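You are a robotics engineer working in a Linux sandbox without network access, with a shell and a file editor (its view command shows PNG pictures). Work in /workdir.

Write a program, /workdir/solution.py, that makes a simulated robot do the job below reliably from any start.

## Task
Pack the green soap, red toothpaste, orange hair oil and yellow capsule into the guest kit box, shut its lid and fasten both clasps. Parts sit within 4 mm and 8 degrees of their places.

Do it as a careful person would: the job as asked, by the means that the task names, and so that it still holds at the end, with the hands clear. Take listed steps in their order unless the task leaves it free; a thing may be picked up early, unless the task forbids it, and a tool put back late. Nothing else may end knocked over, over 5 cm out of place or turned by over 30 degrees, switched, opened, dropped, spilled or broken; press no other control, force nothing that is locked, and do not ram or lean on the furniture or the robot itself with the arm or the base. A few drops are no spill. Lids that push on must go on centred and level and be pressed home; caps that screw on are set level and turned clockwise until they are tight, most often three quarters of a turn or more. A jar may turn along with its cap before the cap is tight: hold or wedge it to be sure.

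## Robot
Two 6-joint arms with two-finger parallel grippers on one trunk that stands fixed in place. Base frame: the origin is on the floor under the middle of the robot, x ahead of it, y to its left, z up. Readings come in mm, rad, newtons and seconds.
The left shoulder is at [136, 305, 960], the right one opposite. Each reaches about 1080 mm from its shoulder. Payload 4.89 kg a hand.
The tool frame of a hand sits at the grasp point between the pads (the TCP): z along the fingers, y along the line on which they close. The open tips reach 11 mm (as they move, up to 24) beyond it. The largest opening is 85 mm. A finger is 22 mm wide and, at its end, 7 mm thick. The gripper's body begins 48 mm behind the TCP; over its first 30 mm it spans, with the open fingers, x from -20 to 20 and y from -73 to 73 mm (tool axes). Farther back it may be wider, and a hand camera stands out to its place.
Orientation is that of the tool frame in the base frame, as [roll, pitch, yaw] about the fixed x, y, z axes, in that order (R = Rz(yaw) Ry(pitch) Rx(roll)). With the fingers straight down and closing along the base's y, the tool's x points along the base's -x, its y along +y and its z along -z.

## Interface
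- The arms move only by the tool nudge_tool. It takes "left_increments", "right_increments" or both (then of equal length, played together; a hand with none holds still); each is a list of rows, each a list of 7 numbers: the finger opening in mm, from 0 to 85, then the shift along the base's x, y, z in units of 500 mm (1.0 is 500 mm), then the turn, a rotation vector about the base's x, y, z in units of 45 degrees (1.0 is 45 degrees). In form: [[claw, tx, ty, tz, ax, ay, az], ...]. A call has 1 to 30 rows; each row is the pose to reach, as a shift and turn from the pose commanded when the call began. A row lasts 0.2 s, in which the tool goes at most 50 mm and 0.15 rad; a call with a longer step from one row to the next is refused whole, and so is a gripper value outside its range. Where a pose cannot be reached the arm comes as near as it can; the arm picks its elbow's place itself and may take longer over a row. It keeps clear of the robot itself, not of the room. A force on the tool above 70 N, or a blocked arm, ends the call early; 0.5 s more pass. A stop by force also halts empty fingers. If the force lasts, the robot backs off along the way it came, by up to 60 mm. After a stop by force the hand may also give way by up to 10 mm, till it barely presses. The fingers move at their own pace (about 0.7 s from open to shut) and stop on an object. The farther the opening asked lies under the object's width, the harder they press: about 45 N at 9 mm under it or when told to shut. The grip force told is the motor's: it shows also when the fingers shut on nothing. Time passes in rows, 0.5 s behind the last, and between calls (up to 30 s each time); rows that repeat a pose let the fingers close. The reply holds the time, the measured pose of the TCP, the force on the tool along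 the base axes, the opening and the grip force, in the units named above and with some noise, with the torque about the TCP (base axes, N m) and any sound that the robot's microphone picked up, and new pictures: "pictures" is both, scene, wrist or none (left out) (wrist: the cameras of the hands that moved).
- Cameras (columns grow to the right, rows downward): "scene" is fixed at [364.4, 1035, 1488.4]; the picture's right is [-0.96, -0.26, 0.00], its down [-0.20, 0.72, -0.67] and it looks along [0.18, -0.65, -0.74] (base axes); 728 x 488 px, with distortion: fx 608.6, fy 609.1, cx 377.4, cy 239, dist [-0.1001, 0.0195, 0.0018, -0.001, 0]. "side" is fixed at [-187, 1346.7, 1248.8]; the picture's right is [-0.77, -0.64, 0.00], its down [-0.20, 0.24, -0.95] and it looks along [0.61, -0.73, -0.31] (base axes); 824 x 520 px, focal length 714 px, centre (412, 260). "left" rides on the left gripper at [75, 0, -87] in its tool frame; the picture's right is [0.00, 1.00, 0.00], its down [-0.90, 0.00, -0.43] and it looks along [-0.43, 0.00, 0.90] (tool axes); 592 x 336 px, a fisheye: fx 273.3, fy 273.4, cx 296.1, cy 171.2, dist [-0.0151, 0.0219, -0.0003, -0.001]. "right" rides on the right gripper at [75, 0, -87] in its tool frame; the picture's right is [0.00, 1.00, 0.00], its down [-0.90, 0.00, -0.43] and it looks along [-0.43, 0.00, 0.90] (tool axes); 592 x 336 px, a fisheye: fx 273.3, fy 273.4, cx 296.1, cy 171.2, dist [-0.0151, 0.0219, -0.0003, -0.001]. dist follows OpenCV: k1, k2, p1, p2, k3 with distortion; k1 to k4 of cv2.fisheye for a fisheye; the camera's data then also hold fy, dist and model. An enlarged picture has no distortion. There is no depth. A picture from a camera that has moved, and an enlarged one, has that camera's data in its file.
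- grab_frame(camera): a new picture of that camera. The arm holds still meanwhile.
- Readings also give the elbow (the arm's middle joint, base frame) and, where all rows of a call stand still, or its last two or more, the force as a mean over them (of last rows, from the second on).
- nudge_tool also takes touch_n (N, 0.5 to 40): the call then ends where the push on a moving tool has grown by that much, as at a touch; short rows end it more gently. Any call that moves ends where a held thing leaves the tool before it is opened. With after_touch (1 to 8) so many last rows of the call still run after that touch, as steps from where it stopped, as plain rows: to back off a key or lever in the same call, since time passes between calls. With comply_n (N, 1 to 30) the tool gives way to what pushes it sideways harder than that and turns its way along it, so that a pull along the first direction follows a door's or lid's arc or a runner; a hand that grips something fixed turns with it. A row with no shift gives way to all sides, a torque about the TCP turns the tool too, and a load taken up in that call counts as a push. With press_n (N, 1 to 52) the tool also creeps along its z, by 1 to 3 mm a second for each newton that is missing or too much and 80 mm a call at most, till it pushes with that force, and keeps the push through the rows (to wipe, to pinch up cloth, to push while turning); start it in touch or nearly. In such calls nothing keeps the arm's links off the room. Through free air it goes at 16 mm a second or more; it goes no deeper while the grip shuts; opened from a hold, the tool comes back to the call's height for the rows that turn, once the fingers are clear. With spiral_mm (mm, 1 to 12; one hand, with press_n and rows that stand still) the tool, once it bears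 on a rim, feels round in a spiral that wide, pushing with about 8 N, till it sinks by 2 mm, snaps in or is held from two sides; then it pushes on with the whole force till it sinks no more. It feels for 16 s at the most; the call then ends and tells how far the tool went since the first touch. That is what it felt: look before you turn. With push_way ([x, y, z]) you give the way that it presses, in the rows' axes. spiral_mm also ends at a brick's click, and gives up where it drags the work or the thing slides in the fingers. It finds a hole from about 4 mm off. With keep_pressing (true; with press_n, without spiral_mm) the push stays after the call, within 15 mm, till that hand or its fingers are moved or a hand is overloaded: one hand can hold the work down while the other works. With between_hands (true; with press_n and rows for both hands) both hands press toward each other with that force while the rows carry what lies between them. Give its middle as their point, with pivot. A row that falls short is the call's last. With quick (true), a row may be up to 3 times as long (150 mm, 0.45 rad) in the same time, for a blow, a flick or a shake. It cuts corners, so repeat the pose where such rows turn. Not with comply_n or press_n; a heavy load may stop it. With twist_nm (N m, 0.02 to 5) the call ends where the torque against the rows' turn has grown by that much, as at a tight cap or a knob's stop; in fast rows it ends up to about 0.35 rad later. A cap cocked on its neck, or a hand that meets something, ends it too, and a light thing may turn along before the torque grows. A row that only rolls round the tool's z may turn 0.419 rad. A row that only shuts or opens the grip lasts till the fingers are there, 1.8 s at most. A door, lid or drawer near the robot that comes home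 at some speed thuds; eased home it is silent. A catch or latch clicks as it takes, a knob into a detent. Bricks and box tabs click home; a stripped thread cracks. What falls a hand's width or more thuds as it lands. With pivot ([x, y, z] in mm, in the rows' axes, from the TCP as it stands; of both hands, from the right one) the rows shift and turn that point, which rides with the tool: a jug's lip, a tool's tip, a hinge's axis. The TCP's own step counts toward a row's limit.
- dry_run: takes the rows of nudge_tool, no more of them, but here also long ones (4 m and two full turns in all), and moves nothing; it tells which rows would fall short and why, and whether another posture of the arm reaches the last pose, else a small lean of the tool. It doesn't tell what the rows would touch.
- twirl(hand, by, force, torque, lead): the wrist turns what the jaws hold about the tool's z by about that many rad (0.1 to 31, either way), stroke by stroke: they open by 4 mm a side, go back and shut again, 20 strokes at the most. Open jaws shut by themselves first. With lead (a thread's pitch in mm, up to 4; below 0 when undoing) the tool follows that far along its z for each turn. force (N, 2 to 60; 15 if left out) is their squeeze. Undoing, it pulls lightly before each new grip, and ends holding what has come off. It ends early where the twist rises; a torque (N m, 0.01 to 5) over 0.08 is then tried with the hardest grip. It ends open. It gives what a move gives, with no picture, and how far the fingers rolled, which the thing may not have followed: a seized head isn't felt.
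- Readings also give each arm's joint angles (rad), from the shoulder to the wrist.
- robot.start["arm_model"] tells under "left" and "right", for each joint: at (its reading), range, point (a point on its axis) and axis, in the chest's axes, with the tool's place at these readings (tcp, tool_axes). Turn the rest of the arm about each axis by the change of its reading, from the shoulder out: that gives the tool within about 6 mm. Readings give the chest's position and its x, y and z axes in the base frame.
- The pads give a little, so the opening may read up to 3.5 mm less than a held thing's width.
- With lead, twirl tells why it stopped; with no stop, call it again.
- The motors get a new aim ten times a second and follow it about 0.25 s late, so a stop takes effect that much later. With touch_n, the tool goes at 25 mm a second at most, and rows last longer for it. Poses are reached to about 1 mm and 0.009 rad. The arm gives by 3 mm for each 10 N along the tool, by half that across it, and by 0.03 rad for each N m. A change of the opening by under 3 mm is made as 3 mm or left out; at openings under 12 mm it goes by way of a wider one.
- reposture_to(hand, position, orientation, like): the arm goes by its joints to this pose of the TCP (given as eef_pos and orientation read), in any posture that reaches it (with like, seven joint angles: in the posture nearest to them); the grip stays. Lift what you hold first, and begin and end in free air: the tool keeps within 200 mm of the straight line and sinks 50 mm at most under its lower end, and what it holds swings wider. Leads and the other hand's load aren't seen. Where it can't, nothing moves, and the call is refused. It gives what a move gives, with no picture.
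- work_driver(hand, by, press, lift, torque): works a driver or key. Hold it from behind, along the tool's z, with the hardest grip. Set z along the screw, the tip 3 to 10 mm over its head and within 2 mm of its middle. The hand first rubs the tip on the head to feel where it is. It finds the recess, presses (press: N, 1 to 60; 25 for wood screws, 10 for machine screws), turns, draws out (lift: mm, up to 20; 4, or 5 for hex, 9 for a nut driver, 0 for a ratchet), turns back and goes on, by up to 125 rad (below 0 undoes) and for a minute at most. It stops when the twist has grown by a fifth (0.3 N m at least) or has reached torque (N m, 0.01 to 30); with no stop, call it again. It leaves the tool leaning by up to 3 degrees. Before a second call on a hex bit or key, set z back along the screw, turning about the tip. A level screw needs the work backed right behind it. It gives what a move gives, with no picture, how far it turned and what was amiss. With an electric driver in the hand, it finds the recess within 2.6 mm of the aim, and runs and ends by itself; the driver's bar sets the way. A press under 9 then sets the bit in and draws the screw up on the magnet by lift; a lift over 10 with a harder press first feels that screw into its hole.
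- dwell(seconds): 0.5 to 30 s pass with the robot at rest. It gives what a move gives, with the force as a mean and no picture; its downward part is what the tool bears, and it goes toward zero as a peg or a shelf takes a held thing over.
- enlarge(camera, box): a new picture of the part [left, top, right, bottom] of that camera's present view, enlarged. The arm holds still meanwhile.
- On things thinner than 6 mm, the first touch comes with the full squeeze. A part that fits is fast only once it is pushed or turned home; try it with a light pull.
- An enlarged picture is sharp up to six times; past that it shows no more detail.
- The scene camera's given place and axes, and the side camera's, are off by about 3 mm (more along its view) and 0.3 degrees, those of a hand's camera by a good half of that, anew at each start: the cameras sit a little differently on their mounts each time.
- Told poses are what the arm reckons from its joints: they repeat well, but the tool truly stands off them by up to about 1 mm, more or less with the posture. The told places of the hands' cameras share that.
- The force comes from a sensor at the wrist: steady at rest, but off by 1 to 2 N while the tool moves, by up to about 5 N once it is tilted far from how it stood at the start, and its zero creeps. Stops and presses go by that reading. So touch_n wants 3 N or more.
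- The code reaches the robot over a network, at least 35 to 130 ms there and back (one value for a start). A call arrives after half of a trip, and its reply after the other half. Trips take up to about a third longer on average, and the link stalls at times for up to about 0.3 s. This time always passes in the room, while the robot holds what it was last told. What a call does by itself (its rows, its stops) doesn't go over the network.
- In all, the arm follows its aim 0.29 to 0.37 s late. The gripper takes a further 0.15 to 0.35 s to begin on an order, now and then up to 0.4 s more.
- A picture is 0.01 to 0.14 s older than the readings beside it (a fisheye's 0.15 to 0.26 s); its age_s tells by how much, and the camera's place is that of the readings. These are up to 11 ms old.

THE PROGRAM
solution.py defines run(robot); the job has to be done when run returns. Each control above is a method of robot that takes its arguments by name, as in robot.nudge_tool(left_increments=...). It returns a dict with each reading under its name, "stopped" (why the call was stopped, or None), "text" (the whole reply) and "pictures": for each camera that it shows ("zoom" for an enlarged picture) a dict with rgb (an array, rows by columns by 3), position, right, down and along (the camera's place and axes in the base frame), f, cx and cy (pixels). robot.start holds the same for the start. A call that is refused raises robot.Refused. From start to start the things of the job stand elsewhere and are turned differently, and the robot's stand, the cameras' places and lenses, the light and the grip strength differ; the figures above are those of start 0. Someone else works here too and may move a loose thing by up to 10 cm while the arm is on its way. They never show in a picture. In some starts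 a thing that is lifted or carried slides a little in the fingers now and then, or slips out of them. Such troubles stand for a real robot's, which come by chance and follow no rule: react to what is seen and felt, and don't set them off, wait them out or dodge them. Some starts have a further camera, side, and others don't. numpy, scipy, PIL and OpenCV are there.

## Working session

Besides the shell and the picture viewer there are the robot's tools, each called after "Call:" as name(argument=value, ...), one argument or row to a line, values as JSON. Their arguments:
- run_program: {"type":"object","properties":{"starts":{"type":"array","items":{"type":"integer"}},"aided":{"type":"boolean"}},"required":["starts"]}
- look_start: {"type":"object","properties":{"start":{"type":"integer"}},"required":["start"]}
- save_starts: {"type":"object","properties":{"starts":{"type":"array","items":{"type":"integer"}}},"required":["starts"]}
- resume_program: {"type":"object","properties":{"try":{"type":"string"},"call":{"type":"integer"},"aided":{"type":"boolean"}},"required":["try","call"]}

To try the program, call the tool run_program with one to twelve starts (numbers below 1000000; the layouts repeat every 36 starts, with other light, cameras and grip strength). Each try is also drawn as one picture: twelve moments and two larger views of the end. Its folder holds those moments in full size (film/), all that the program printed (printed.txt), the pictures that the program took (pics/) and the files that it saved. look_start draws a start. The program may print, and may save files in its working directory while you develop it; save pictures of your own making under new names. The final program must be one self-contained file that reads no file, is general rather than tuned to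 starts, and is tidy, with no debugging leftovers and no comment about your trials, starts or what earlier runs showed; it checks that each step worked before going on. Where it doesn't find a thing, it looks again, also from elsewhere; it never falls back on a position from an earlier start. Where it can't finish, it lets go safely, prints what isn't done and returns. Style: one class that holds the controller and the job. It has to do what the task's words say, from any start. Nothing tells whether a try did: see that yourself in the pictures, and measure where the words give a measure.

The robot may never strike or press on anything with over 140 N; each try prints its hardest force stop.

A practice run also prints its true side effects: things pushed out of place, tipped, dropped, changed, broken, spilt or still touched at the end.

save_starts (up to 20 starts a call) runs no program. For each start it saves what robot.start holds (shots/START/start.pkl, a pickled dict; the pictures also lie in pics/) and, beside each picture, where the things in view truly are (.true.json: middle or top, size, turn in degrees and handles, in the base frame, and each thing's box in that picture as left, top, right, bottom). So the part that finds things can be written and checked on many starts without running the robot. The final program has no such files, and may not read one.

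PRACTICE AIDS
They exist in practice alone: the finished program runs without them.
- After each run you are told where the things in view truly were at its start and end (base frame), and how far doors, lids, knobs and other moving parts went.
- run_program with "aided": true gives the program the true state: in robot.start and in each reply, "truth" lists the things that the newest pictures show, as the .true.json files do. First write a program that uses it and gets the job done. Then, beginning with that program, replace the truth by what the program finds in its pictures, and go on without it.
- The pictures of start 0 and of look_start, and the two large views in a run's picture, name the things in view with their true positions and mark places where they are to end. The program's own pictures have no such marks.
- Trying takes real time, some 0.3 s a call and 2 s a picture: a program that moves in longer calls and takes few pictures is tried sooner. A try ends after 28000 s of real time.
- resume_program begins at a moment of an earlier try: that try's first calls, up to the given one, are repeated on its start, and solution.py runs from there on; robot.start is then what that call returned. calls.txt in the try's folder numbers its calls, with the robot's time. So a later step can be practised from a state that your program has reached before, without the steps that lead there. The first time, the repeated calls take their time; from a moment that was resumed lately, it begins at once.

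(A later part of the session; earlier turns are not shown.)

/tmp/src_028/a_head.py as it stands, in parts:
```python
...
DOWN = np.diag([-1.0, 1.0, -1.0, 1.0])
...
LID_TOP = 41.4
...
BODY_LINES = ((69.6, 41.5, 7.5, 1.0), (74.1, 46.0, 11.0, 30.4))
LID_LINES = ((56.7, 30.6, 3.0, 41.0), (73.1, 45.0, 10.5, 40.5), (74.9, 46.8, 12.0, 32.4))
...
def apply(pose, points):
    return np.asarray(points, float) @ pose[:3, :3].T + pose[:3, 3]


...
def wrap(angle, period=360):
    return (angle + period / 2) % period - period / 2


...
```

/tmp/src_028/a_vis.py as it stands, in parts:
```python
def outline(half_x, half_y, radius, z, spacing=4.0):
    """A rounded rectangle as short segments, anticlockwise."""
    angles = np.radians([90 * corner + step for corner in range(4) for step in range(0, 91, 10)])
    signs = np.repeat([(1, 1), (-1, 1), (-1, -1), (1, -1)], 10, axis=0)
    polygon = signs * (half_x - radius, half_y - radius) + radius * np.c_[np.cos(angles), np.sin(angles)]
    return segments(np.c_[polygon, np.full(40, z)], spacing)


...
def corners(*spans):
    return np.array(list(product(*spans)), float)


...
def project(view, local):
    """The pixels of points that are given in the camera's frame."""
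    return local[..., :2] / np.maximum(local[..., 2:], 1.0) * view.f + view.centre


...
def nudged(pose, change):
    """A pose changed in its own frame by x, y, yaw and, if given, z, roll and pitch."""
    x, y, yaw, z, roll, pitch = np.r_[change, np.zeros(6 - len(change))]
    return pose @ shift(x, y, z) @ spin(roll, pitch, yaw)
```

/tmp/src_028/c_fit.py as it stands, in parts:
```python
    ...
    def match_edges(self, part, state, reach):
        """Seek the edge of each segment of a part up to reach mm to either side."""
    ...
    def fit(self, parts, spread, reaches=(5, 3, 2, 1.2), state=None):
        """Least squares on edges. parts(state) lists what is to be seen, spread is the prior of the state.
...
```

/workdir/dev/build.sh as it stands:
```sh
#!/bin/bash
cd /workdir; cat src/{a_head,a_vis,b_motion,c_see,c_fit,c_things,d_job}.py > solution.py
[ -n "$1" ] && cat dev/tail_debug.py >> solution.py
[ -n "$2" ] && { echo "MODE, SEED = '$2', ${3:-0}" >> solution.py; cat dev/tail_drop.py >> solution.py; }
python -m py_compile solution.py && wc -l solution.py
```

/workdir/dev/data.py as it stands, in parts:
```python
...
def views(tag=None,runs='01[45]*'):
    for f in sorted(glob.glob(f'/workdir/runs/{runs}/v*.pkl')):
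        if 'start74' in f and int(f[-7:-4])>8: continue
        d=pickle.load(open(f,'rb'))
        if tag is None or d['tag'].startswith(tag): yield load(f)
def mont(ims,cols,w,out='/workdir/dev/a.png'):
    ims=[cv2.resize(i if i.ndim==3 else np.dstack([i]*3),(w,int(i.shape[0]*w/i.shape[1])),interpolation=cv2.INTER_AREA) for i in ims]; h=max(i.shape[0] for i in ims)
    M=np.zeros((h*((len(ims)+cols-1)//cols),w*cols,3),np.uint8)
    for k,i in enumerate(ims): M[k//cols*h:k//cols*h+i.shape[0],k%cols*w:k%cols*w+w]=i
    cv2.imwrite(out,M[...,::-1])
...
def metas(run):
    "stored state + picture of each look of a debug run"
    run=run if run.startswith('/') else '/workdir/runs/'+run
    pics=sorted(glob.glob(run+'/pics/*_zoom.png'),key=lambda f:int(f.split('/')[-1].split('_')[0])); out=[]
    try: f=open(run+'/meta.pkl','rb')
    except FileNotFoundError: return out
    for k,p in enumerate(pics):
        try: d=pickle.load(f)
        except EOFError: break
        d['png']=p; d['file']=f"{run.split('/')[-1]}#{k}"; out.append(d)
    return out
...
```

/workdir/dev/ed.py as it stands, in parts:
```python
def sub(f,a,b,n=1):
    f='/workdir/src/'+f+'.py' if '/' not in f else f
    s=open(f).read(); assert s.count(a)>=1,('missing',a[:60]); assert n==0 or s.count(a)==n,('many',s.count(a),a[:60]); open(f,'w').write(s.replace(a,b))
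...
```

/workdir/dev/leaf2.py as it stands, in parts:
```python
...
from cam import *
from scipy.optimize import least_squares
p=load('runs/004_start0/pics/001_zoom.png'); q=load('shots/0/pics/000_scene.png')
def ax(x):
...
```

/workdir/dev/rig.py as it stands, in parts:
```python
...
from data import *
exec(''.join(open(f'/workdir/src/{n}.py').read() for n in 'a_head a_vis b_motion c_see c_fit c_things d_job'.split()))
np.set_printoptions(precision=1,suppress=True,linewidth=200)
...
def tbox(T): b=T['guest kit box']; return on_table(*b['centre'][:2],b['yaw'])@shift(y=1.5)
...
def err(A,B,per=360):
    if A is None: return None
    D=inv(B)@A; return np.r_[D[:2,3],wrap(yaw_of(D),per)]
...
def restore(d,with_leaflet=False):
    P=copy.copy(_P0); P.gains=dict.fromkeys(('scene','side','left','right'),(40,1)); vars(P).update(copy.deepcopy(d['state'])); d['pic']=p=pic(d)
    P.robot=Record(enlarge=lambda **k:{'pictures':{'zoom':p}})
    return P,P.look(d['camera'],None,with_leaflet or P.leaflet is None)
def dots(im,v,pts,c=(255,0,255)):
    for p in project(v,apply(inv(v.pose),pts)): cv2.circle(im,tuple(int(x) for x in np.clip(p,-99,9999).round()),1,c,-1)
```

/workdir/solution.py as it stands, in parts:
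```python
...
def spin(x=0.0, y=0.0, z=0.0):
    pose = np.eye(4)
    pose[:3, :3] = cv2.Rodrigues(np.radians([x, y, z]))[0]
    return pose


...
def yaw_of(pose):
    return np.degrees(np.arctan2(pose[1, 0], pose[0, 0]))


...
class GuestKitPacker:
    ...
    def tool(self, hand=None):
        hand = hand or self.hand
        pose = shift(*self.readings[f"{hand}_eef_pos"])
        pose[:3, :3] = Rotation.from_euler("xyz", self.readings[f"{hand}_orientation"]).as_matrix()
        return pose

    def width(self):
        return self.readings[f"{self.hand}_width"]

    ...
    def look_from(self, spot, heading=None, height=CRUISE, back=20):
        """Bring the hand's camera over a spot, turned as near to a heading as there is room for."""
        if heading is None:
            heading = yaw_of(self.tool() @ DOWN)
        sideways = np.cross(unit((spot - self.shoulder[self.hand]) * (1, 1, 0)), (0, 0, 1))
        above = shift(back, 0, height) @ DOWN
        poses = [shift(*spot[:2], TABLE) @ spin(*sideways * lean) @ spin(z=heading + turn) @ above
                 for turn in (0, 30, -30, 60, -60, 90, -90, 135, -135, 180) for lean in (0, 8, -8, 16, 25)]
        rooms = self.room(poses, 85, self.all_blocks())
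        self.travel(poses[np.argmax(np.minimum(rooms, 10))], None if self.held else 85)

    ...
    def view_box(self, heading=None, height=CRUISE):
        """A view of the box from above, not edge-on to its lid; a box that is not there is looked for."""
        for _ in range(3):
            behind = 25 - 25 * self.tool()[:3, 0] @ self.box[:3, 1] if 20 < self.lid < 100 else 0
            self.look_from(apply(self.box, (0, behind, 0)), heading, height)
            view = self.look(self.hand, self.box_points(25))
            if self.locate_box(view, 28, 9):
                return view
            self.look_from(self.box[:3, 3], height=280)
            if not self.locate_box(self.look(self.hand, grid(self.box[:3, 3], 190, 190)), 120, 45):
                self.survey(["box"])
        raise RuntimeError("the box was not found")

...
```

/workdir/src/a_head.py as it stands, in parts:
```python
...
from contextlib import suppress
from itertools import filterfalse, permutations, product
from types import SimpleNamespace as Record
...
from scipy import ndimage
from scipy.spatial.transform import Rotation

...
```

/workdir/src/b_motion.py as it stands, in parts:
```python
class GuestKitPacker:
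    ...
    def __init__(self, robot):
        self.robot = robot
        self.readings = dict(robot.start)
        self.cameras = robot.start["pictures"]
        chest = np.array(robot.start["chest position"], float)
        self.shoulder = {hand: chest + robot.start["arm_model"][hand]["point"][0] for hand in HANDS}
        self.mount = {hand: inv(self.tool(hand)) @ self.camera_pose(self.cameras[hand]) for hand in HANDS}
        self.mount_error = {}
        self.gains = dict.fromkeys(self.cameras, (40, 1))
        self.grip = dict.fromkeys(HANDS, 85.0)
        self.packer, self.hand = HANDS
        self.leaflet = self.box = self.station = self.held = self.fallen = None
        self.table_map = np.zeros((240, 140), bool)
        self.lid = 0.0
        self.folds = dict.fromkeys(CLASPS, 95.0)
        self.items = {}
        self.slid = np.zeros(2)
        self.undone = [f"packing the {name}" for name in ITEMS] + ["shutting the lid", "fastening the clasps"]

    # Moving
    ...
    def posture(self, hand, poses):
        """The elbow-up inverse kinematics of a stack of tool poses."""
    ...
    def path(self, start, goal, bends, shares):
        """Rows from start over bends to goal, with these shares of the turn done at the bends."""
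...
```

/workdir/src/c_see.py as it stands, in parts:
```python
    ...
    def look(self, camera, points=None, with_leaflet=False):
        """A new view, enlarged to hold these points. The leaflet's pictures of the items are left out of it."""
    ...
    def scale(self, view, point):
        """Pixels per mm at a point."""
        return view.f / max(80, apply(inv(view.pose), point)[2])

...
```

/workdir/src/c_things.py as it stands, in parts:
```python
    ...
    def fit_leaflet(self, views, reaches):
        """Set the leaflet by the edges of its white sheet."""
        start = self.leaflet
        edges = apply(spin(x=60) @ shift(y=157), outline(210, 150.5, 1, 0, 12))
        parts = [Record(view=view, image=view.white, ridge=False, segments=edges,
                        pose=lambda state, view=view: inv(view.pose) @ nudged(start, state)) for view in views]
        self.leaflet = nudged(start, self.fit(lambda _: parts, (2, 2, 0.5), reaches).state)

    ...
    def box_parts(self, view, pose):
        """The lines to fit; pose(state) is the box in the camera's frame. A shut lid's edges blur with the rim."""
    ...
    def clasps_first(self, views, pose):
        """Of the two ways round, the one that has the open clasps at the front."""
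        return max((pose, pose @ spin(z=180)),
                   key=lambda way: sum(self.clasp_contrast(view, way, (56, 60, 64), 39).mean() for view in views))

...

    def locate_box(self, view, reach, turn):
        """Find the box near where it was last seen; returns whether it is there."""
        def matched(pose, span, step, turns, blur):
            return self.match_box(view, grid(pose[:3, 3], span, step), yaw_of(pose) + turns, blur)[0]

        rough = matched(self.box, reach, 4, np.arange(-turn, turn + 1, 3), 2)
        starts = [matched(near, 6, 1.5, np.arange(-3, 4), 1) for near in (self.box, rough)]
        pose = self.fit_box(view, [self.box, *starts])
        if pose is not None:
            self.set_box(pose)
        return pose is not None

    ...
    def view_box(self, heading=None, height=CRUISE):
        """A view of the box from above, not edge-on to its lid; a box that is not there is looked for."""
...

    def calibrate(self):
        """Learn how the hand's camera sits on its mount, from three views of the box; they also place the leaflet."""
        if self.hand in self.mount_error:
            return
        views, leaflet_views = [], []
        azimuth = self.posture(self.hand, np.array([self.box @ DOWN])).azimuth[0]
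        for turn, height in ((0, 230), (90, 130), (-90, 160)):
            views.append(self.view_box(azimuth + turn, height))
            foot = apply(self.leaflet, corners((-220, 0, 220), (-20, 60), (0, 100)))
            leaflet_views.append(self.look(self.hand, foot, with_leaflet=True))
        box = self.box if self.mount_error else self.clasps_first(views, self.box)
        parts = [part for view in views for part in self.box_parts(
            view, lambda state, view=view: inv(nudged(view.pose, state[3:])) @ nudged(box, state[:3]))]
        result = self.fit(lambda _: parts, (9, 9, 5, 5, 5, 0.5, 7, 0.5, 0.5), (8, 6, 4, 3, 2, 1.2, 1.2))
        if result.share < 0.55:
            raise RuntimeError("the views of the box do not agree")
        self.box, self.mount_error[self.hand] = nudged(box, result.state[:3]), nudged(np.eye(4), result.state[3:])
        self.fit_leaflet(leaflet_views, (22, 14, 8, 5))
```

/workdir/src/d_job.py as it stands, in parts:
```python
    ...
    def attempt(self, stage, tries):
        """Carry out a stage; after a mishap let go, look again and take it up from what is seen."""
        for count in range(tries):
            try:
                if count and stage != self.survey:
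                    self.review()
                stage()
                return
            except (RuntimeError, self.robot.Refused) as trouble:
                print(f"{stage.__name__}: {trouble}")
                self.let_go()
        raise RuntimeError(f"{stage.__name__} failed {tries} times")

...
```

```bash
cd /workdir/dev && cat data.py; cat > t19.py <<'E'
"calibration replay: t19.py RUNGLOB"
from rig import *
import glob,os
def cal(run,verbose=False):
    M=metas(run); out=[]
    ks=[k for k,d in enumerate(M) if d['tag']=='calibrate']
    for g in range(0,len(ks)-2,3):
        ds=[M[k-1] for k in ks[g:g+3]]
        views=[restore(d)[1] for d in ds]; P,_=restore(M[ks[g+2]],True)
        box=P.box if P.mount_error else P.clasps_first(views,P.box)
        parts=[part for view in views for part in P.box_parts(view,lambda state,view=view: inv(nudged(view.pose,state[3:]))@nudged(box,state[:3]))]
        r=P.fit(lambda _:parts,(9,9,5,5,5,.5,7,.5,.5),(8,6,4,3,2,1.2,1.2))
        ms=[P.match_edges(p,r.state,1.2) for p in parts]
        T=ds[0]['truth']
        print(run[-14:],g,round(r.share,2),r.state[3:],[f'{len(m.points)}/{m.visible}' for m in ms],err(nudged(box,r.state[:3]),tbox(T)) if T else '')
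        if g>=3: break
for run in sorted(glob.glob('/workdir/runs/'+sys.argv[1])):
    if os.path.exists(run+'/meta.pkl'):
        try: cal(os.path.basename(run))
        except Exception as e: print(run,repr(e))
E
python t19.py '029*'; python t19.py '02[67]*'
```

```text
import pickle,glob,cv2,numpy as np
def load(f):
    d=pickle.load(open(f,'rb')); d['pic']['rgb']=cv2.imdecode(d['pic']['rgb'],1); d['file']=f; return d
def views(tag=None,runs='01[45]*'):
    for f in sorted(glob.glob(f'/workdir/runs/{runs}/v*.pkl')):
        if 'start74' in f and int(f[-7:-4])>8: continue
        d=pickle.load(open(f,'rb'))
        if tag is None or d['tag'].startswith(tag): yield load(f)
def mont(ims,cols,w,out='/workdir/dev/a.png'):
    ims=[cv2.resize(i if i.ndim==3 else np.dstack([i]*3),(w,int(i.shape[0]*w/i.shape[1])),interpolation=cv2.INTER_AREA) for i in ims]; h=max(i.shape[0] for i in ims)
    M=np.zeros((h*((len(ims)+cols-1)//cols),w*cols,3),np.uint8)
    for k,i in enumerate(ims): M[k//cols*h:k//cols*h+i.shape[0],k%cols*w:k%cols*w+w]=i
    cv2.imwrite(out,M[...,::-1])
import json
def metas(run):
    "stored state + picture of each look of a debug run"
    run=run if run.startswith('/') else '/workdir/runs/'+run
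    pics=sorted(glob.glob(run+'/pics/*_zoom.png'),key=lambda f:int(f.split('/')[-1].split('_')[0])); out=[]
    try: f=open(run+'/meta.pkl','rb')
    except FileNotFoundError: return out
    for k,p in enumerate(pics):
        try: d=pickle.load(f)
        except EOFError: break
        d['png']=p; d['file']=f"{run.split('/')[-1]}#{k}"; out.append(d)
    return out
def pic(d):
    p=json.load(open(d['png'][:-3]+'json')); p['rgb']=cv2.imread(d['png'])[...,::-1].copy(); return p
def allmetas(tag,runs='*'):
    for r in sorted(glob.glob('/workdir/runs/'+runs)):
        for d in metas(r):
            if d['tag']==tag: yield d
29_start686871 0 0.48 [-0.5  2.1  0.2  0.1  0.1  0.3] ['65/107', '26/86', '1/107', '22/86', '92/107', '82/86'] [-2.1  2.5 -0.5]
29_start686871 3 0.48 [ 4.  -0.1 -0.1 -0.  -0.5 -0.2] ['38/107', '29/86', '40/107', '30/86', '92/107', '73/86'] [-0.4  1.6 -0.3]
26_start304953 0 0.8 [-0.1  0.1 -0.   1.  -0.3 -0.1] ['84/107', '46/86', '102/107', '82/86', '91/107', '79/86'] 
026_start37805 0 0.74 [-0.1  0.7 -0.1  1.1 -0.  -0.2] ['101/107', '72/86', '50/107', '57/86', '77/107', '83/86'] 
26_start426563 0 0.85 [ 1.1  0.4  0.1  0.6  0.1 -0.1] ['80/107', '61/86', '92/107', '73/86', '107/107', '85/86'] 
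26_start552858 0 0.93 [-1.   0.7  0.1  0.2 -0.1  0.1] ['99/107', '65/86', '107/107', '84/86', '107/107', '84/86'] 
26_start628851 0 0.75 [ 2.  -0.3 -0.1 -0.5  0.  -0.1] ['101/107', '69/86', '74/107', '70/86', '75/107', '86/86'] 
26_start738428 0 0.72 [ 0.2  2.  -0.  -0.3  0.  -0.1] ['31/107', '62/86', '94/107', '74/86', '107/107', '82/86'] 
26_start772742 0 0.79 [ 2.5 -0.3 -0.1  3.   0.  -0.1] ['96/107', '73/86', '102/107', '82/86', '76/107', '83/86'] 
26_start818064 0 0.85 [-0.5 -0.2 -0.   1.3  0.  -0. ] ['88/107', '66/86', '93/107', '75/86', '107/107', '85/86'] 
26_start876385 0 0.92 [ 0.5  2.  -0.1  1.4 -0.  -0. ] ['100/107', '79/86', '97/107', '80/86', '106/107', '84/86'] 
26_start878650 0 0.86 [-1.3  1.4 -0.  -0.7  0.1 -0.1] ['71/107', '77/86', '99/107', '81/86', '107/107', '85/86'] 
26_start918943 0 0.75 [ 0.2  3.2 -0.1 -1.6 -0.1  0.1] ['92/107', '68/86', '99/107', '82/86', '99/107', '77/86'] 
26_start941636 0 0.84 [-0.6  0.3 -0.   2.  -0.1  0. ] ['82/107', '57/86', '94/107', '76/86', '107/107', '85/86'] 
27_start175335 0 0.76 [ 1.4  1.7 -0.1 -1.   0.1  0.1] ['36/107', '49/86', '95/107', '77/86', '101/107', '86/86'] 
27_start312204 0 0.73 [-0.1  1.5 -0.   0.7  0.1 -0.2] ['66/107', '79/86', '95/107', '72/86', '77/107', '60/86'] 
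027_start4118 0 0.8 [-1.7  0.2  0.2  0.6 -0.4  0.2] ['77/107', '76/86', '94/107', '77/86', '106/107', '59/86'] 
027_start47029 0 0.85 [ 2.3  2.   0.  -4.4 -0.1  0.1] ['78/107', '71/86', '102/107', '75/86', '107/107', '84/86'] 
27_start558342 0 0.75 [ 1.4  2.6  0.  -0.9  0.2  0.1] ['98/107', '77/86', '81/107', '61/86', '75/107', '58/86'] 
27_start575758 0 0.73 [-0.4  0.2  0.  -2.  -0.2  0.1] ['101/107', '59/86', '87/107', '75/86', '74/107', '85/86'] 
27_start680480 0 0.8 [ 1.4  0.3  0.   0.3 -0.2  0.1] ['101/107', '84/86', '102/107', '83/86', '86/107', '76/86'] 
27_start695429 0 0.86 [ 1.9  1.2 -0.1 -1.2 -0.1  0.1] ['97/107', '60/86', '102/107', '79/86', '107/107', '61/86'] 
27_start785500 0 0.86 [ 1.7 -1.2 -0.  -1.7  0.1  0. ] ['74/107', '58/86', '106/107', '85/86', '101/107', '82/86'] 
27_start902747 0 0.87 [ 1.4 -0.5  0.2  1.2 -0.1  0.2] ['72/107', '81/86', '102/107', '82/86', '103/107', '74/86'] 
27_start939460 0 0.76 [-0.2  0.7 -0.1  1.6 -0.1 -0.2] ['96/107', '74/86', '71/107', '50/86', '90/107', '75/86'] 
027_start98649 0 0.81 [-2.4  0.9 -0.  -4.1  0.  -0.1] ['103/107', '70/86', '67/107', '82/86', '69/107', '79/86'] 
```

```bash
cd /workdir/dev && cat > t20.py <<'E'
from rig import *
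M=metas('029_start686871')
ims=[]
for k in (2,4,6):
    d=M[k]; P,v=restore(d); T=d['truth']; B=tbox(T)
    im=d['pic']['rgb'].copy()
    w=v.white; g=cv2.GaussianBlur(w,(0,0),.7); th=cv2.morphologyEx(g,cv2.MORPH_TOPHAT,np.ones((11,11)))
    for l in (BODY_LINES[0],LID_LINES[0]): dots(im,v,apply(B,outline(*l,8)[:,0]))
    ims.append(im); ims.append(np.uint8(np.clip(th/.25,0,1)*255)); ims.append(v.free*255)
    print(d['tag'],err(P.box,B),P.scale(v,B[:3,3]), P.locate_box(v,28,9), err(P.box,B))
mont(ims,3,520)
E
python t20.py
```

```text
view_box [ 12.   -0.5 179. ] 2.2069281562553784 True [ -4.1  -2.2 179.6]
view_box [ -4.1  -2.2 179.6] 1.8326175216038256 True [  2.2  -3.6 179.7]
view_box [  2.2  -3.6 179.7] 1.898584171905182 True [ -2.6   4.5 179.6]
```

View /workdir/dev/a.png

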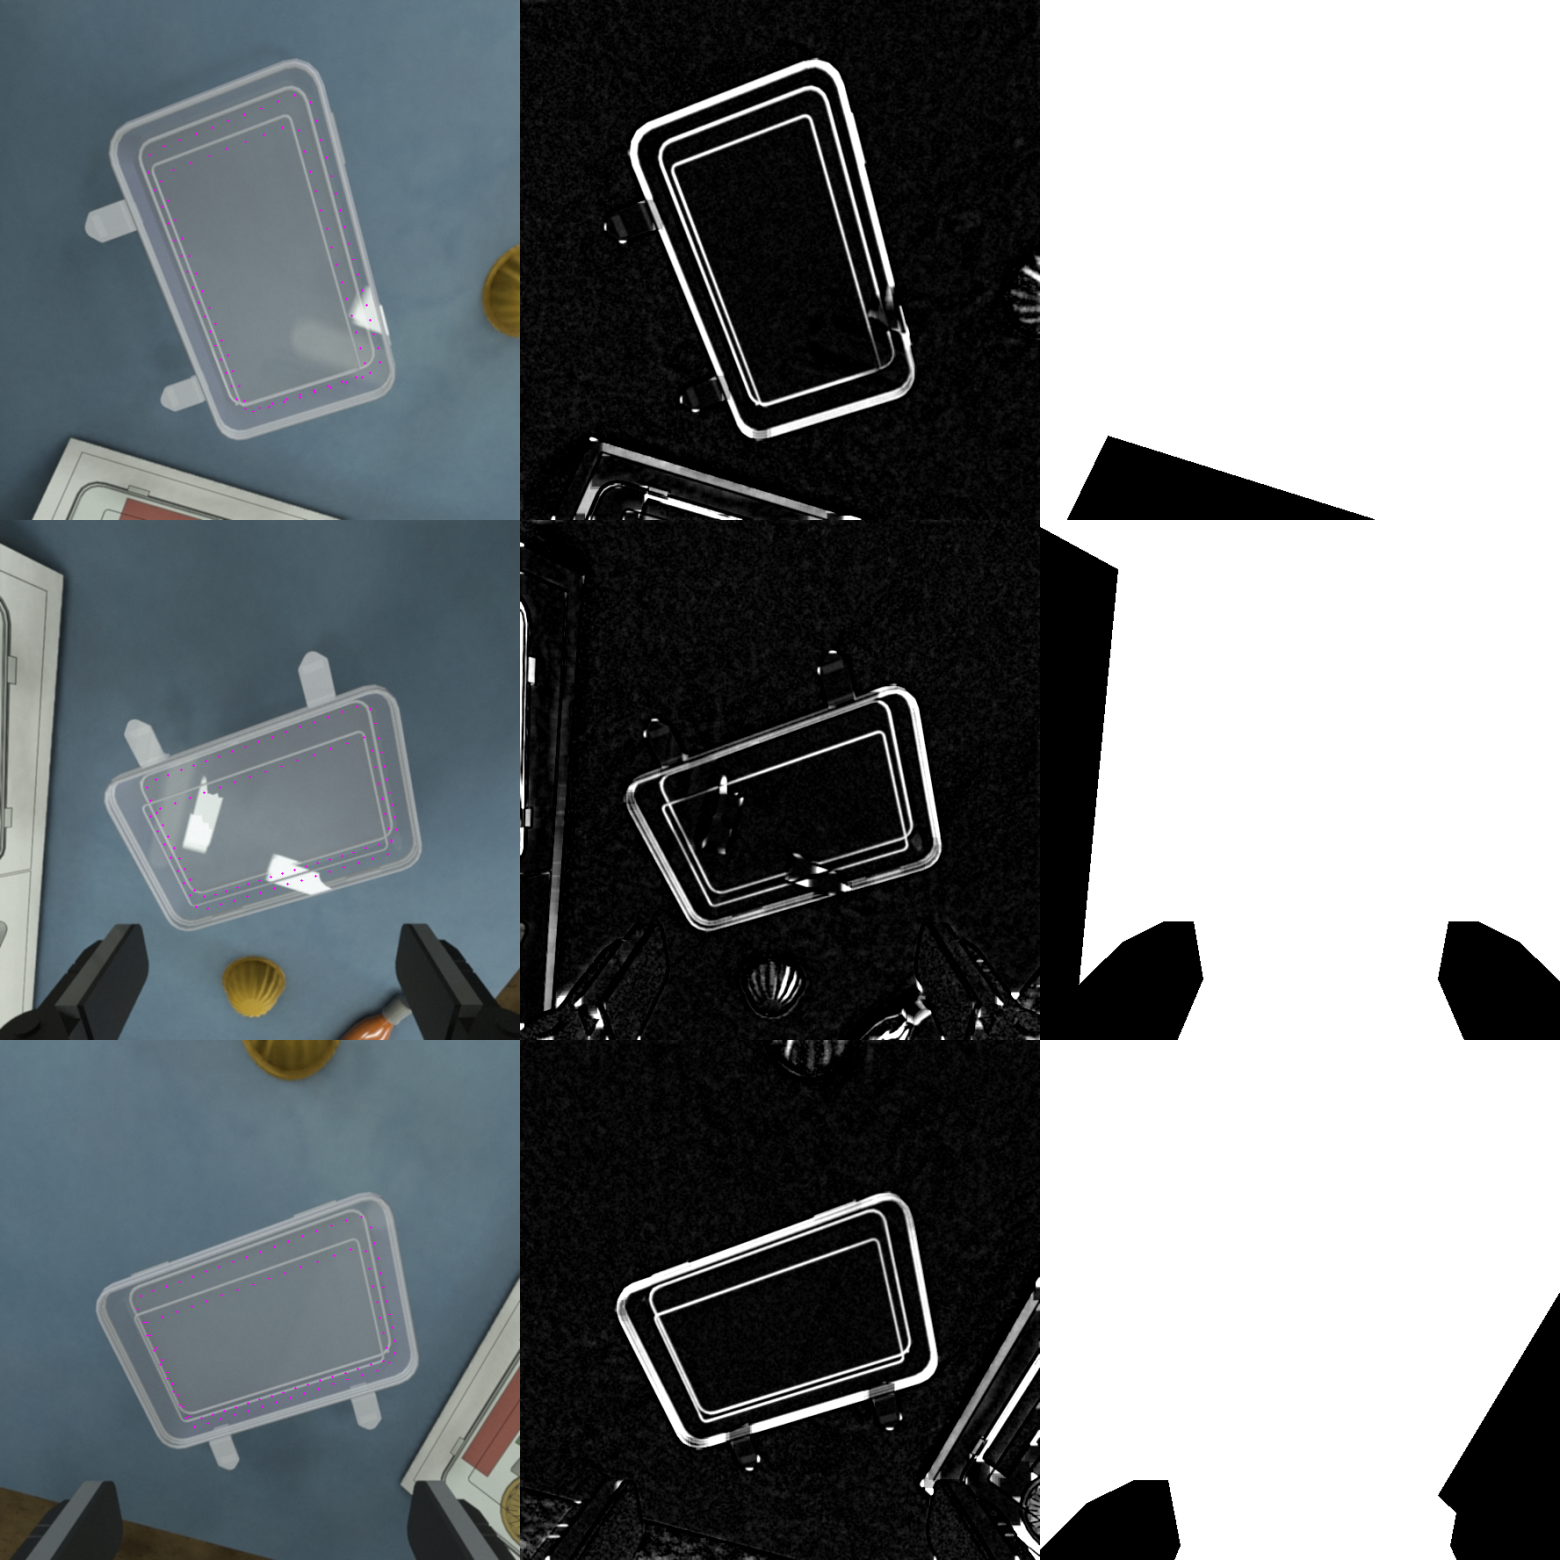

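```bash
cd /workdir && cat dev/ed.py && python - <<'E'
import sys; sys.path.insert(0,'dev')
from ed import *
t=open('src/c_things.py').read()
i=t.index('    def calibrate(self):')
t=t[:i]+'''    def calibrate(self):
        """Learn how the hand's camera sits on its mount, from three views of the box; they also place the leaflet."""
        if self.hand in self.mount_error:
            return
        views, sightings, leaflet_views = [], [], []
        heading = self.posture(self.hand, np.array([self.box @ DOWN])).azimuth[0] + wrap(35 * self.mishaps, 90)
        for turn, height in ((0, 230), (90, 130), (-90, 160)):
            views.append(self.view_box(heading + turn, height))
            sightings.append(self.box)
            foot = apply(self.leaflet, corners((-220, 0, 220), (-20, 60), (0, 100)))
            leaflet_views.append(self.look(self.hand, foot, with_leaflet=True))
        box, error = self.fit_mount(views, sightings)
        for view in views + leaflet_views:
            view.pose = view.pose @ error
        self.box = box if self.mount_error else self.clasps_first(views, box)
        self.mount_error[self.hand] = error
        self.fit_leaflet(leaflet_views, (22, 14, 8, 5))

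'''
a='''    def locate_box(self, view, reach, turn):'''
t=t.replace(a,'''    def fit_mount(self, views, sightings):
        """The one pose of the box, and the error of the camera's mount, that explain its sightings in these views."""
        box, middle = sightings[-1], (0, 0, LID_TOP / 2)
        spread = np.array((9, 9, 5, 5, 5, 0.5, 7, 0.5, 0.5))

        def pose(view, state):
            return inv(nudged(view.pose, state[3:])) @ nudged(box, state[:3])

        def misses(state):
            pixels = [project(view, apply(pose(view, state), middle)) - project(view, apply(inv(view.pose) @ seen, middle))
                      for view, seen in zip(views, sightings)]
            return np.concatenate([state / spread, *pixels])

        parts = [part for view in views for part in self.box_parts(view, partial(pose, view))]
        result = self.fit(lambda _: parts, spread, (4, 3, 2, 1.2, 1.2), least_squares(misses, np.zeros(9)).x)
        if result.share < 0.55:
            raise RuntimeError("the views of the box do not agree")
        return nudged(box, result.state[:3]), nudged(np.eye(4), result.state[3:])

'''+a)
open('src/c_things.py','w').write(t)
E
grep -n "def sub" -A8 dev/ed.py
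```

```text
def sub(f,a,b,n=1):
    f='/workdir/src/'+f+'.py' if '/' not in f else f
    s=open(f).read(); assert s.count(a)>=1,('missing',a[:60]); assert n==0 or s.count(a)==n,('many',s.count(a),a[:60]); open(f,'w').write(s.replace(a,b))
def fn(f,name,text):
    "replace a whole method"
    import re
    f='/workdir/src/'+f+'.py'; s=open(f).read(); a=s.index(f'    def {name}(')
    m=re.search(r'\n    (def |# [A-Z])|\n\ndef |\Z',s[a+10:]); b=a+10+m.start()
    open(f,'w').write(s[:a]+(text.strip('\n')+'\n' if text else '')+s[b+(0 if text else 1):])
1:def sub(f,a,b,n=1):
2-    f='/workdir/src/'+f+'.py' if '/' not in f else f
3-    s=open(f).read(); assert s.count(a)>=1,('missing',a[:60]); assert n==0 or s.count(a)==n,('many',s.count(a),a[:60]); open(f,'w').write(s.replace(a,b))
4-def fn(f,name,text):
5-    "replace a whole method"
6-    import re
7-    f='/workdir/src/'+f+'.py'; s=open(f).read(); a=s.index(f'    def {name}(')
8-    m=re.search(r'\n    (def |# [A-Z])|\n\ndef |\Z',s[a+10:]); b=a+10+m.start()
9-    open(f,'w').write(s[:a]+(text.strip('\n')+'\n' if text else '')+s[b+(0 if text else 1):])
```

```bash
cd /workdir && python - <<'E'
import sys; sys.path.insert(0,'dev')
from ed import *
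sub('a_head','from itertools','from functools import partial\nfrom itertools')
sub('a_head','from scipy.spatial','from scipy.optimize import least_squares\nfrom scipy.spatial')
sub('b_motion','        self.slid = np.zeros(2)\n','        self.slid = np.zeros(2)\n        self.mishaps = 0\n')
sub('d_job','''                print(f"{stage.__name__}: {trouble}")
''','''                print(f"{stage.__name__}: {trouble}")
                self.mishaps += 1
''')
sub('c_things','''        def misses(state):
            pixels = [project(view, apply(pose(view, state), middle)) - project(view, apply(inv(view.pose) @ seen, middle))
                      for view, seen in zip(views, sightings)]
            return np.concatenate([state / spread, *pixels])
''','''        def misses(state):
            expected = np.array([project(view, apply(pose(view, state), middle)) for view in views])
            return np.r_[state / spread, (expected - seen).ravel()]
''')
sub('c_things','''        spread = np.array((9, 9, 5, 5, 5, 0.5, 7, 0.5, 0.5))
''','''        seen = [project(view, apply(inv(view.pose) @ sighting, middle)) for view, sighting in zip(views, sightings)]
        spread = np.array((9, 9, 5, 5, 5, 0.5, 7, 0.5, 0.5))
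''')
E
cd dev; cat > t19.py <<'E'
"calibration replay with synthetic mount errors: t19.py RUNGLOB sigma_factor n"
from rig import *
import glob,os
from multiprocessing import Pool
K=float(sys.argv[2]); n=int(sys.argv[3])
def once(ds,extra):
    P=None; views=[]; seen=[]
    for d in ds:
        Q,v=restore(d); v.pose=v.pose@extra
        if P is not None: Q.box=P.box
        P=Q
        if not P.locate_box(v,28,9): return 'lost'
        views.append(v); seen.append(P.box)
    f=P.fit; R=[]; P.fit=lambda *a,**k:(R.append(f(*a,**k)),R[-1])[1]
    try: b,e=P.fit_mount(views,seen)
    except RuntimeError: return f'disagree {R[-1].share:.2f}'
    for v in views: v.pose=v.pose@e
    return (b if P.mount_error else P.clasps_first(views,b)),e,R[-1].share,R[-1].state[3:]
def cal(run):
    rng=np.random.default_rng(hash(run[-4:])%1000)
    M=metas(run); ks=[k for k,d in enumerate(M) if d['tag']=='calibrate']
    if len(ks)<3: return ''
    ds=[M[k-1] for k in ks[:3]]; base=once(ds,np.eye(4)); T=ds[0]['truth']
    if isinstance(base,str): return run+' BASE '+base
    o=f"{run[-16:]} {base[2]:.2f} {base[3]} {err(base[0],tbox(T)) if T else ''}"
    for _ in range(n):
        s=rng.normal(size=6)*K*(1.7,1.7,.17,2.5,.17,.17)
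        r=once(ds,base[1]@inv(nudged(np.eye(4),s)))
        if isinstance(r,str): o+=f'\n    {s} {r}'
        elif norm(err(r[0],base[0]))>.6 or r[2]<base[2]-.08: o+=f'\n    {s} {err(r[0],base[0])} {r[2]:.2f} {r[3]-s}'
    return o
cv2.setNumThreads(1)
with Pool(os.cpu_count()) as p:
    for o in p.imap(cal,[os.path.basename(r) for r in sorted(glob.glob('/workdir/runs/'+sys.argv[1])) if os.path.exists(r+'/meta.pkl')]):
        if o and ('\n' in o or 'BASE' in o or '-v' in sys.argv): print(o)
E
nproc; export OMP_NUM_THREADS=1; time python t19.py '029*' 2 6 -v; time python t19.py '018*' 2 0 -v
```

```text
2
029_start686871 0.84 [2.6 3.  0.2 0.6 0.  0.2] [-0.1  0.5 -0.5]
    [ 4.9 -7.7  0.6  3.1 -0.3 -0.6] lost
    [ 7.9 -4.  -0.2  3.1  0.4  0.1] lost
018_start116 0.86 [ 1.8  2.1 -0.1 -0.1  0.1 -0.2] [-0.3 -0.4 -0.3]
018_start117 0.88 [0.5 3.3 0.  0.7 0.1 0.1] [-0.6  0.4 -0.1]
018_start118 0.71 [ 2.2  1.3 -0.1 -0.3 -0.2 -0.2] [0.  0.6 0.3]
018_start119 0.86 [ 0.8  0.8 -0.1 -2.2  0.2 -0.1] [-1.1 -0.5 -0.4]
018_start120 0.82 [ 2.2  0.2 -0.1 -0.6  0.1 -0.1] [0.3 0.7 0.4]
018_start121 0.87 [ 1.   2.2 -0.1 -2.9  0.  -0.2] [-0.6 -0.1  0.7]
018_start122 0.90 [ 0.1  0.5 -0.1 -3.1 -0.  -0. ] [-0.9 -0.4  0.4]
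018_start123 0.90 [-1.  -1.5  0.  -0.1 -0.2  0.1] [0.1 0.8 0.1]
018_start124 0.82 [ 2.3  1.   0.  -1.1  0.1  0.2] [-0.3  0.8  0.1]
018_start125 0.84 [-0.5  0.   0.1  3.2 -0.2  0.1] [-0.3  0.3 -0.2]
018_start126 0.75 [-0.2 -1.2  0.   1.8 -0.2 -0.1] [-1.1  0.2  0.2]
018_start127 0.87 [ 0.8  2.1  0.1  1.6 -0.1  0.2] [-0.5  0.2  0.2]
real	0m5.497s
user	0m5.032s
sys	0m0.274s

real	0m5.684s
user	0m9.617s
sys	0m0.306s
```

```bash
cd /workdir/dev; export OMP_NUM_THREADS=1; time python t19.py '02[679]*' 1.6 8
```

```text
026_start552858 0.94 [-1.1  0.7  0.1  0.2 -0.1  0.1] 
    [ 2.6 10.  -0.7 -2.1  0.3  0.1] [ 0.   0.  -0.6] 0.94 [ 0.3 -0.2  0.6 -0.  -0.  -0.2]
026_start738428 0.72 [ 0.2  2.  -0.  -0.3  0.  -0.1] 
    [ 0.7  1.4  0.1  8.4 -0.3  0.1] disagree 0.54
    [ 2.3 -2.   0.   4.3 -0.   0. ] lost
    [ 1.4 -1.3 -0.2  1.4  0.2  0.1] lost
026_start818064 0.84 [-0.5 -0.2 -0.   1.3  0.  -0. ] 
    [-10.   -1.5  -0.4   5.5  -0.6   0.3] [-0.   0.  -0.6] 0.85 [ 0.6  0.3  0.5  0.   0.1 -0.3]
027_start175335 0.76 [ 1.4  1.7 -0.1 -1.   0.1  0.1] 
    [ 0.8 -4.8 -0.5  4.6  0.1  0.2] lost
    [ 0.1 -5.2  0.3  3.3  0.2 -0.2] lost
    [-5.7 -3.9  0.1  6.3 -0.1 -0.1] lost
    [-0.8  0.7 -0.3  8.1 -0.2 -0.2] lost
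027_start4118 0.81 [-1.7  0.2  0.2  0.6 -0.4  0.2] 
    [ 2.8 -1.6 -0.8 -1.2  0.3  0.2] [ 0.  -0.  -0.8] 0.80 [ 0.8 -0.2  0.8 -0.1 -0.  -0.4]
    [-1.1 -2.  -0.5 -1.7  0.2  0.2] [ 0.  -0.  -0.7] 0.81 [ 0.7 -0.1  0.6 -0.  -0.  -0.3]
027_start695429 0.86 [ 2.   1.2 -0.1 -1.2 -0.1  0. ] 
    [-4.5  4.6 -0.1 -7.   0.1 -0.2] disagree 0.50
027_start785500 0.86 [ 1.7 -1.2 -0.  -1.7  0.1  0. ] 
    [-5.1  1.2  0.7  5.6  0.3 -0.4] [-0.  -0.   0.7] 0.86 [-0.6 -0.1 -0.6 -0.  -0.   0.3]
027_start939460 0.77 [-0.2  0.7 -0.1  1.6 -0.1 -0.2] 
    [ 0.4 -3.2  0.   3.8  0.6 -0. ] [ 0.  -0.3  0.1] 0.61 [ 0.4 -0.5 -0.1  0.1 -0.1 -0. ]
027_start98649 0.80 [-2.3  0.9 -0.  -4.   0.  -0.1] 
    [ 0.8 -0.2  0.7 -4.  -0.1  0. ] [-0.  -0.   0.6] 0.80 [-0.4  0.  -0.6  0.  -0.   0.2]
real	1m27.627s
user	2m46.655s
sys	0m1.657s
```

```bash
cd /workdir/dev; cat > t20.py <<'E'
from rig import *
ims=[]
for run in ('026_start738428','027_start175335','027_start695429'):
    M=metas(run); k=[k for k,d in enumerate(M) if d['tag']=='calibrate'][0]-1
    d=M[k]; P,v=restore(d); P.locate_box(v,28,9)
    im=d['pic']['rgb'].copy(); ims.append(im.copy())
    for part in P.box_parts(v,lambda s: inv(v.pose)@P.box):
        m=P.match_edges(part,None,2.5)
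        for p in m.pixels: cv2.circle(im,tuple(int(x) for x in p.round()),1,(255,0,255),-1)
    ims.append(im)
mont(ims[::2]+ims[1::2],3,520)
E
python t20.py
```

```text
(no output)
```

View /workdir/dev/a.png

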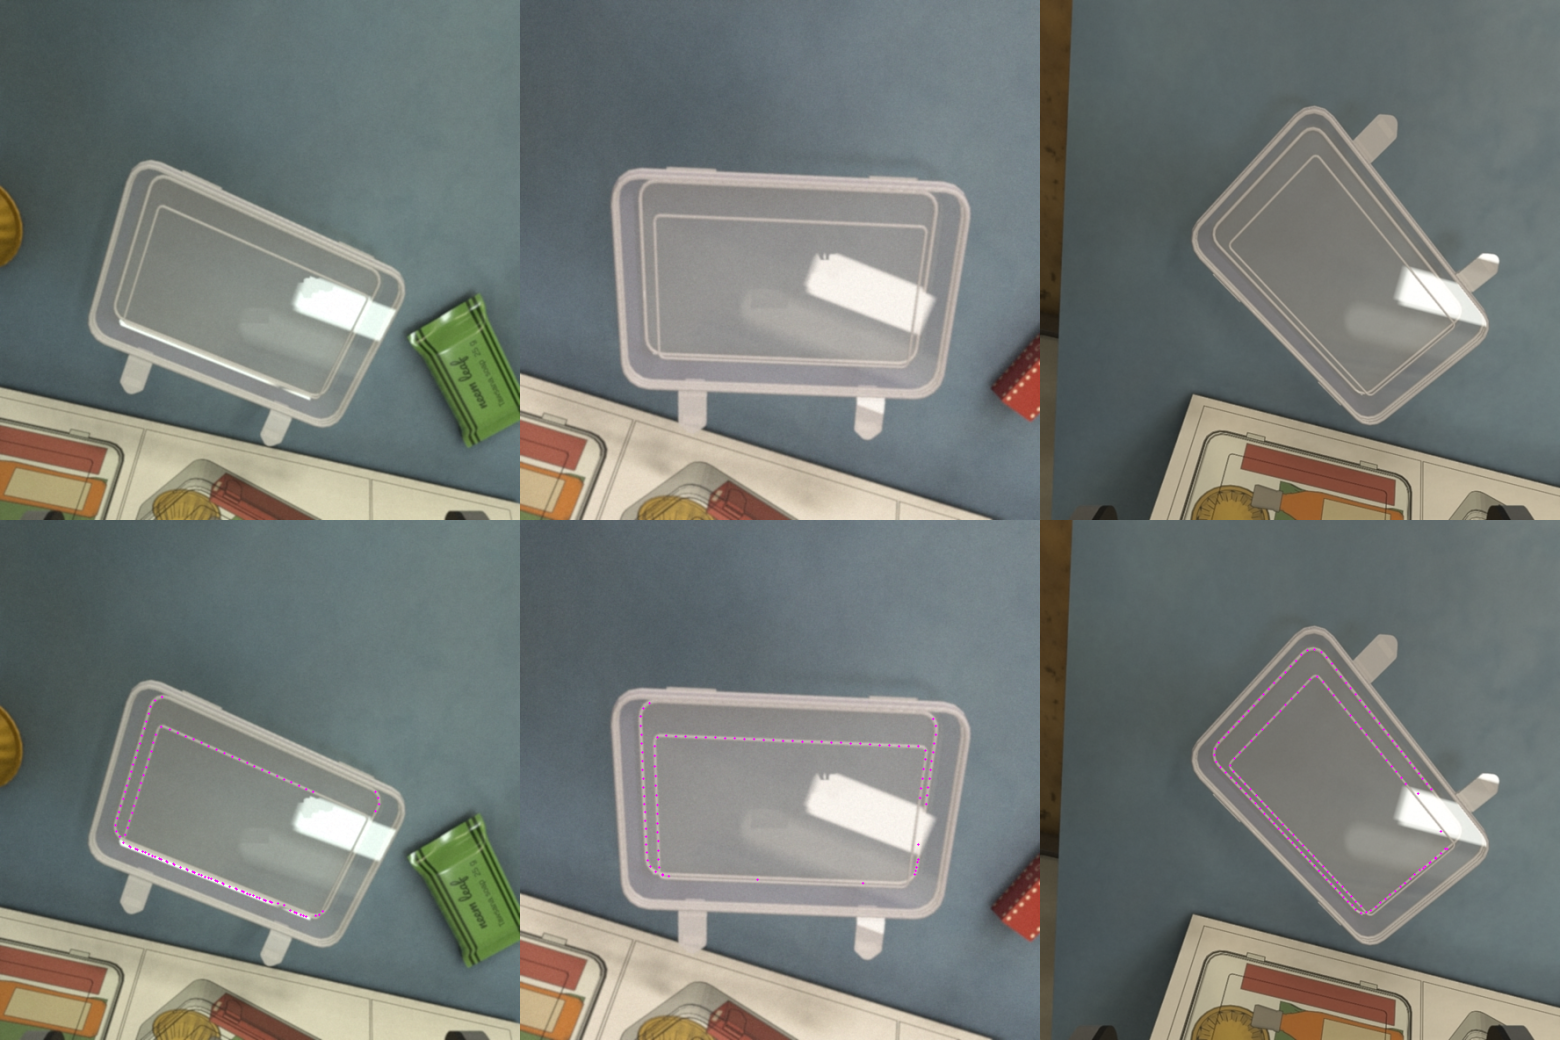

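```bash
cd /workdir && python - <<'E'
import sys; sys.path.insert(0,'dev')
from ed import *
sub('c_things','''        for _ in range(3):
            behind = 25 - 25 * self.tool()[:3, 0] @ self.box[:3, 1] if 20 < self.lid < 100 else 0
            self.look_from(apply(self.box, (0, behind, 0)), heading, height)
''','''        first = self.heading() if heading is None else heading
        for angle in (first, first + 40, first - 40):
            behind = 25 + 25 * spin(z=angle)[:3, 0] @ self.box[:3, 1] if 20 < self.lid < 100 else 0
            self.look_from(apply(self.box, (0, behind, 0)), angle, height)
''')
sub('c_things','''        if heading is None:
            heading = yaw_of(self.tool() @ DOWN)
''','''        heading = self.heading() if heading is None else heading
''')
sub('c_things','yaw_of(self.tool() @ DOWN)','self.heading()',0)
sub('d_job','yaw_of(self.tool() @ DOWN)','self.heading()',0)
sub('b_motion','''    def width(self):''','''    def heading(self):
        return yaw_of(self.tool() @ DOWN)

    def width(self):''')
E
dev/build.sh && python dev/lint.py; grep -n "headings" solution.py
dev/build.sh debug; python - <<'E'
import random
random.seed(5)
L=list(range(36)); random.shuffle(L)
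S=[random.randrange(1000,27000)*36+l for l in L]
for i in range(3): print(S[12*i:12*i+12])
E
```

```text
1612 solution.py
unused __init__
undefined attrs set() uncalled {'__init__', 'run'}
1170:    def headings(self, name):
1178:        pairs = list(product([self.grasp(name, heading) for heading in self.headings(name)], self.release_poses(name)))
1255:        options = product(self.headings(name), (0,) if name == "capsule" else (0, -14, 14),
1681 solution.py
[231650, 232388, 377263, 405985, 270647, 672114, 835605, 774136, 277570, 250299, 850701, 268250]
[488054, 388444, 61439, 462066, 525420, 231802, 207882, 347209, 112841, 427476, 391495, 747447]
[727427, 39963, 739049, 835736, 870824, 434599, 113892, 401645, 455185, 397077, 603130, 857536]
```

```bash
cd /workdir && sed -i 's/def headings(/def sides(/; s/self\.headings(/self.sides(/' src/d_job.py && python - <<'E'
import sys; sys.path.insert(0,'dev')
from ed import *
sub('d_job','''    def sides(self, name):
''','''    def sides(self, name):
        """The headings from which an item can be taken."""
''')
E
dev/build.sh && python dev/lint.py; dev/build.sh debug
```

```text
1613 solution.py
unused __init__
undefined attrs set() uncalled {'run', '__init__'}
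1682 solution.py
```

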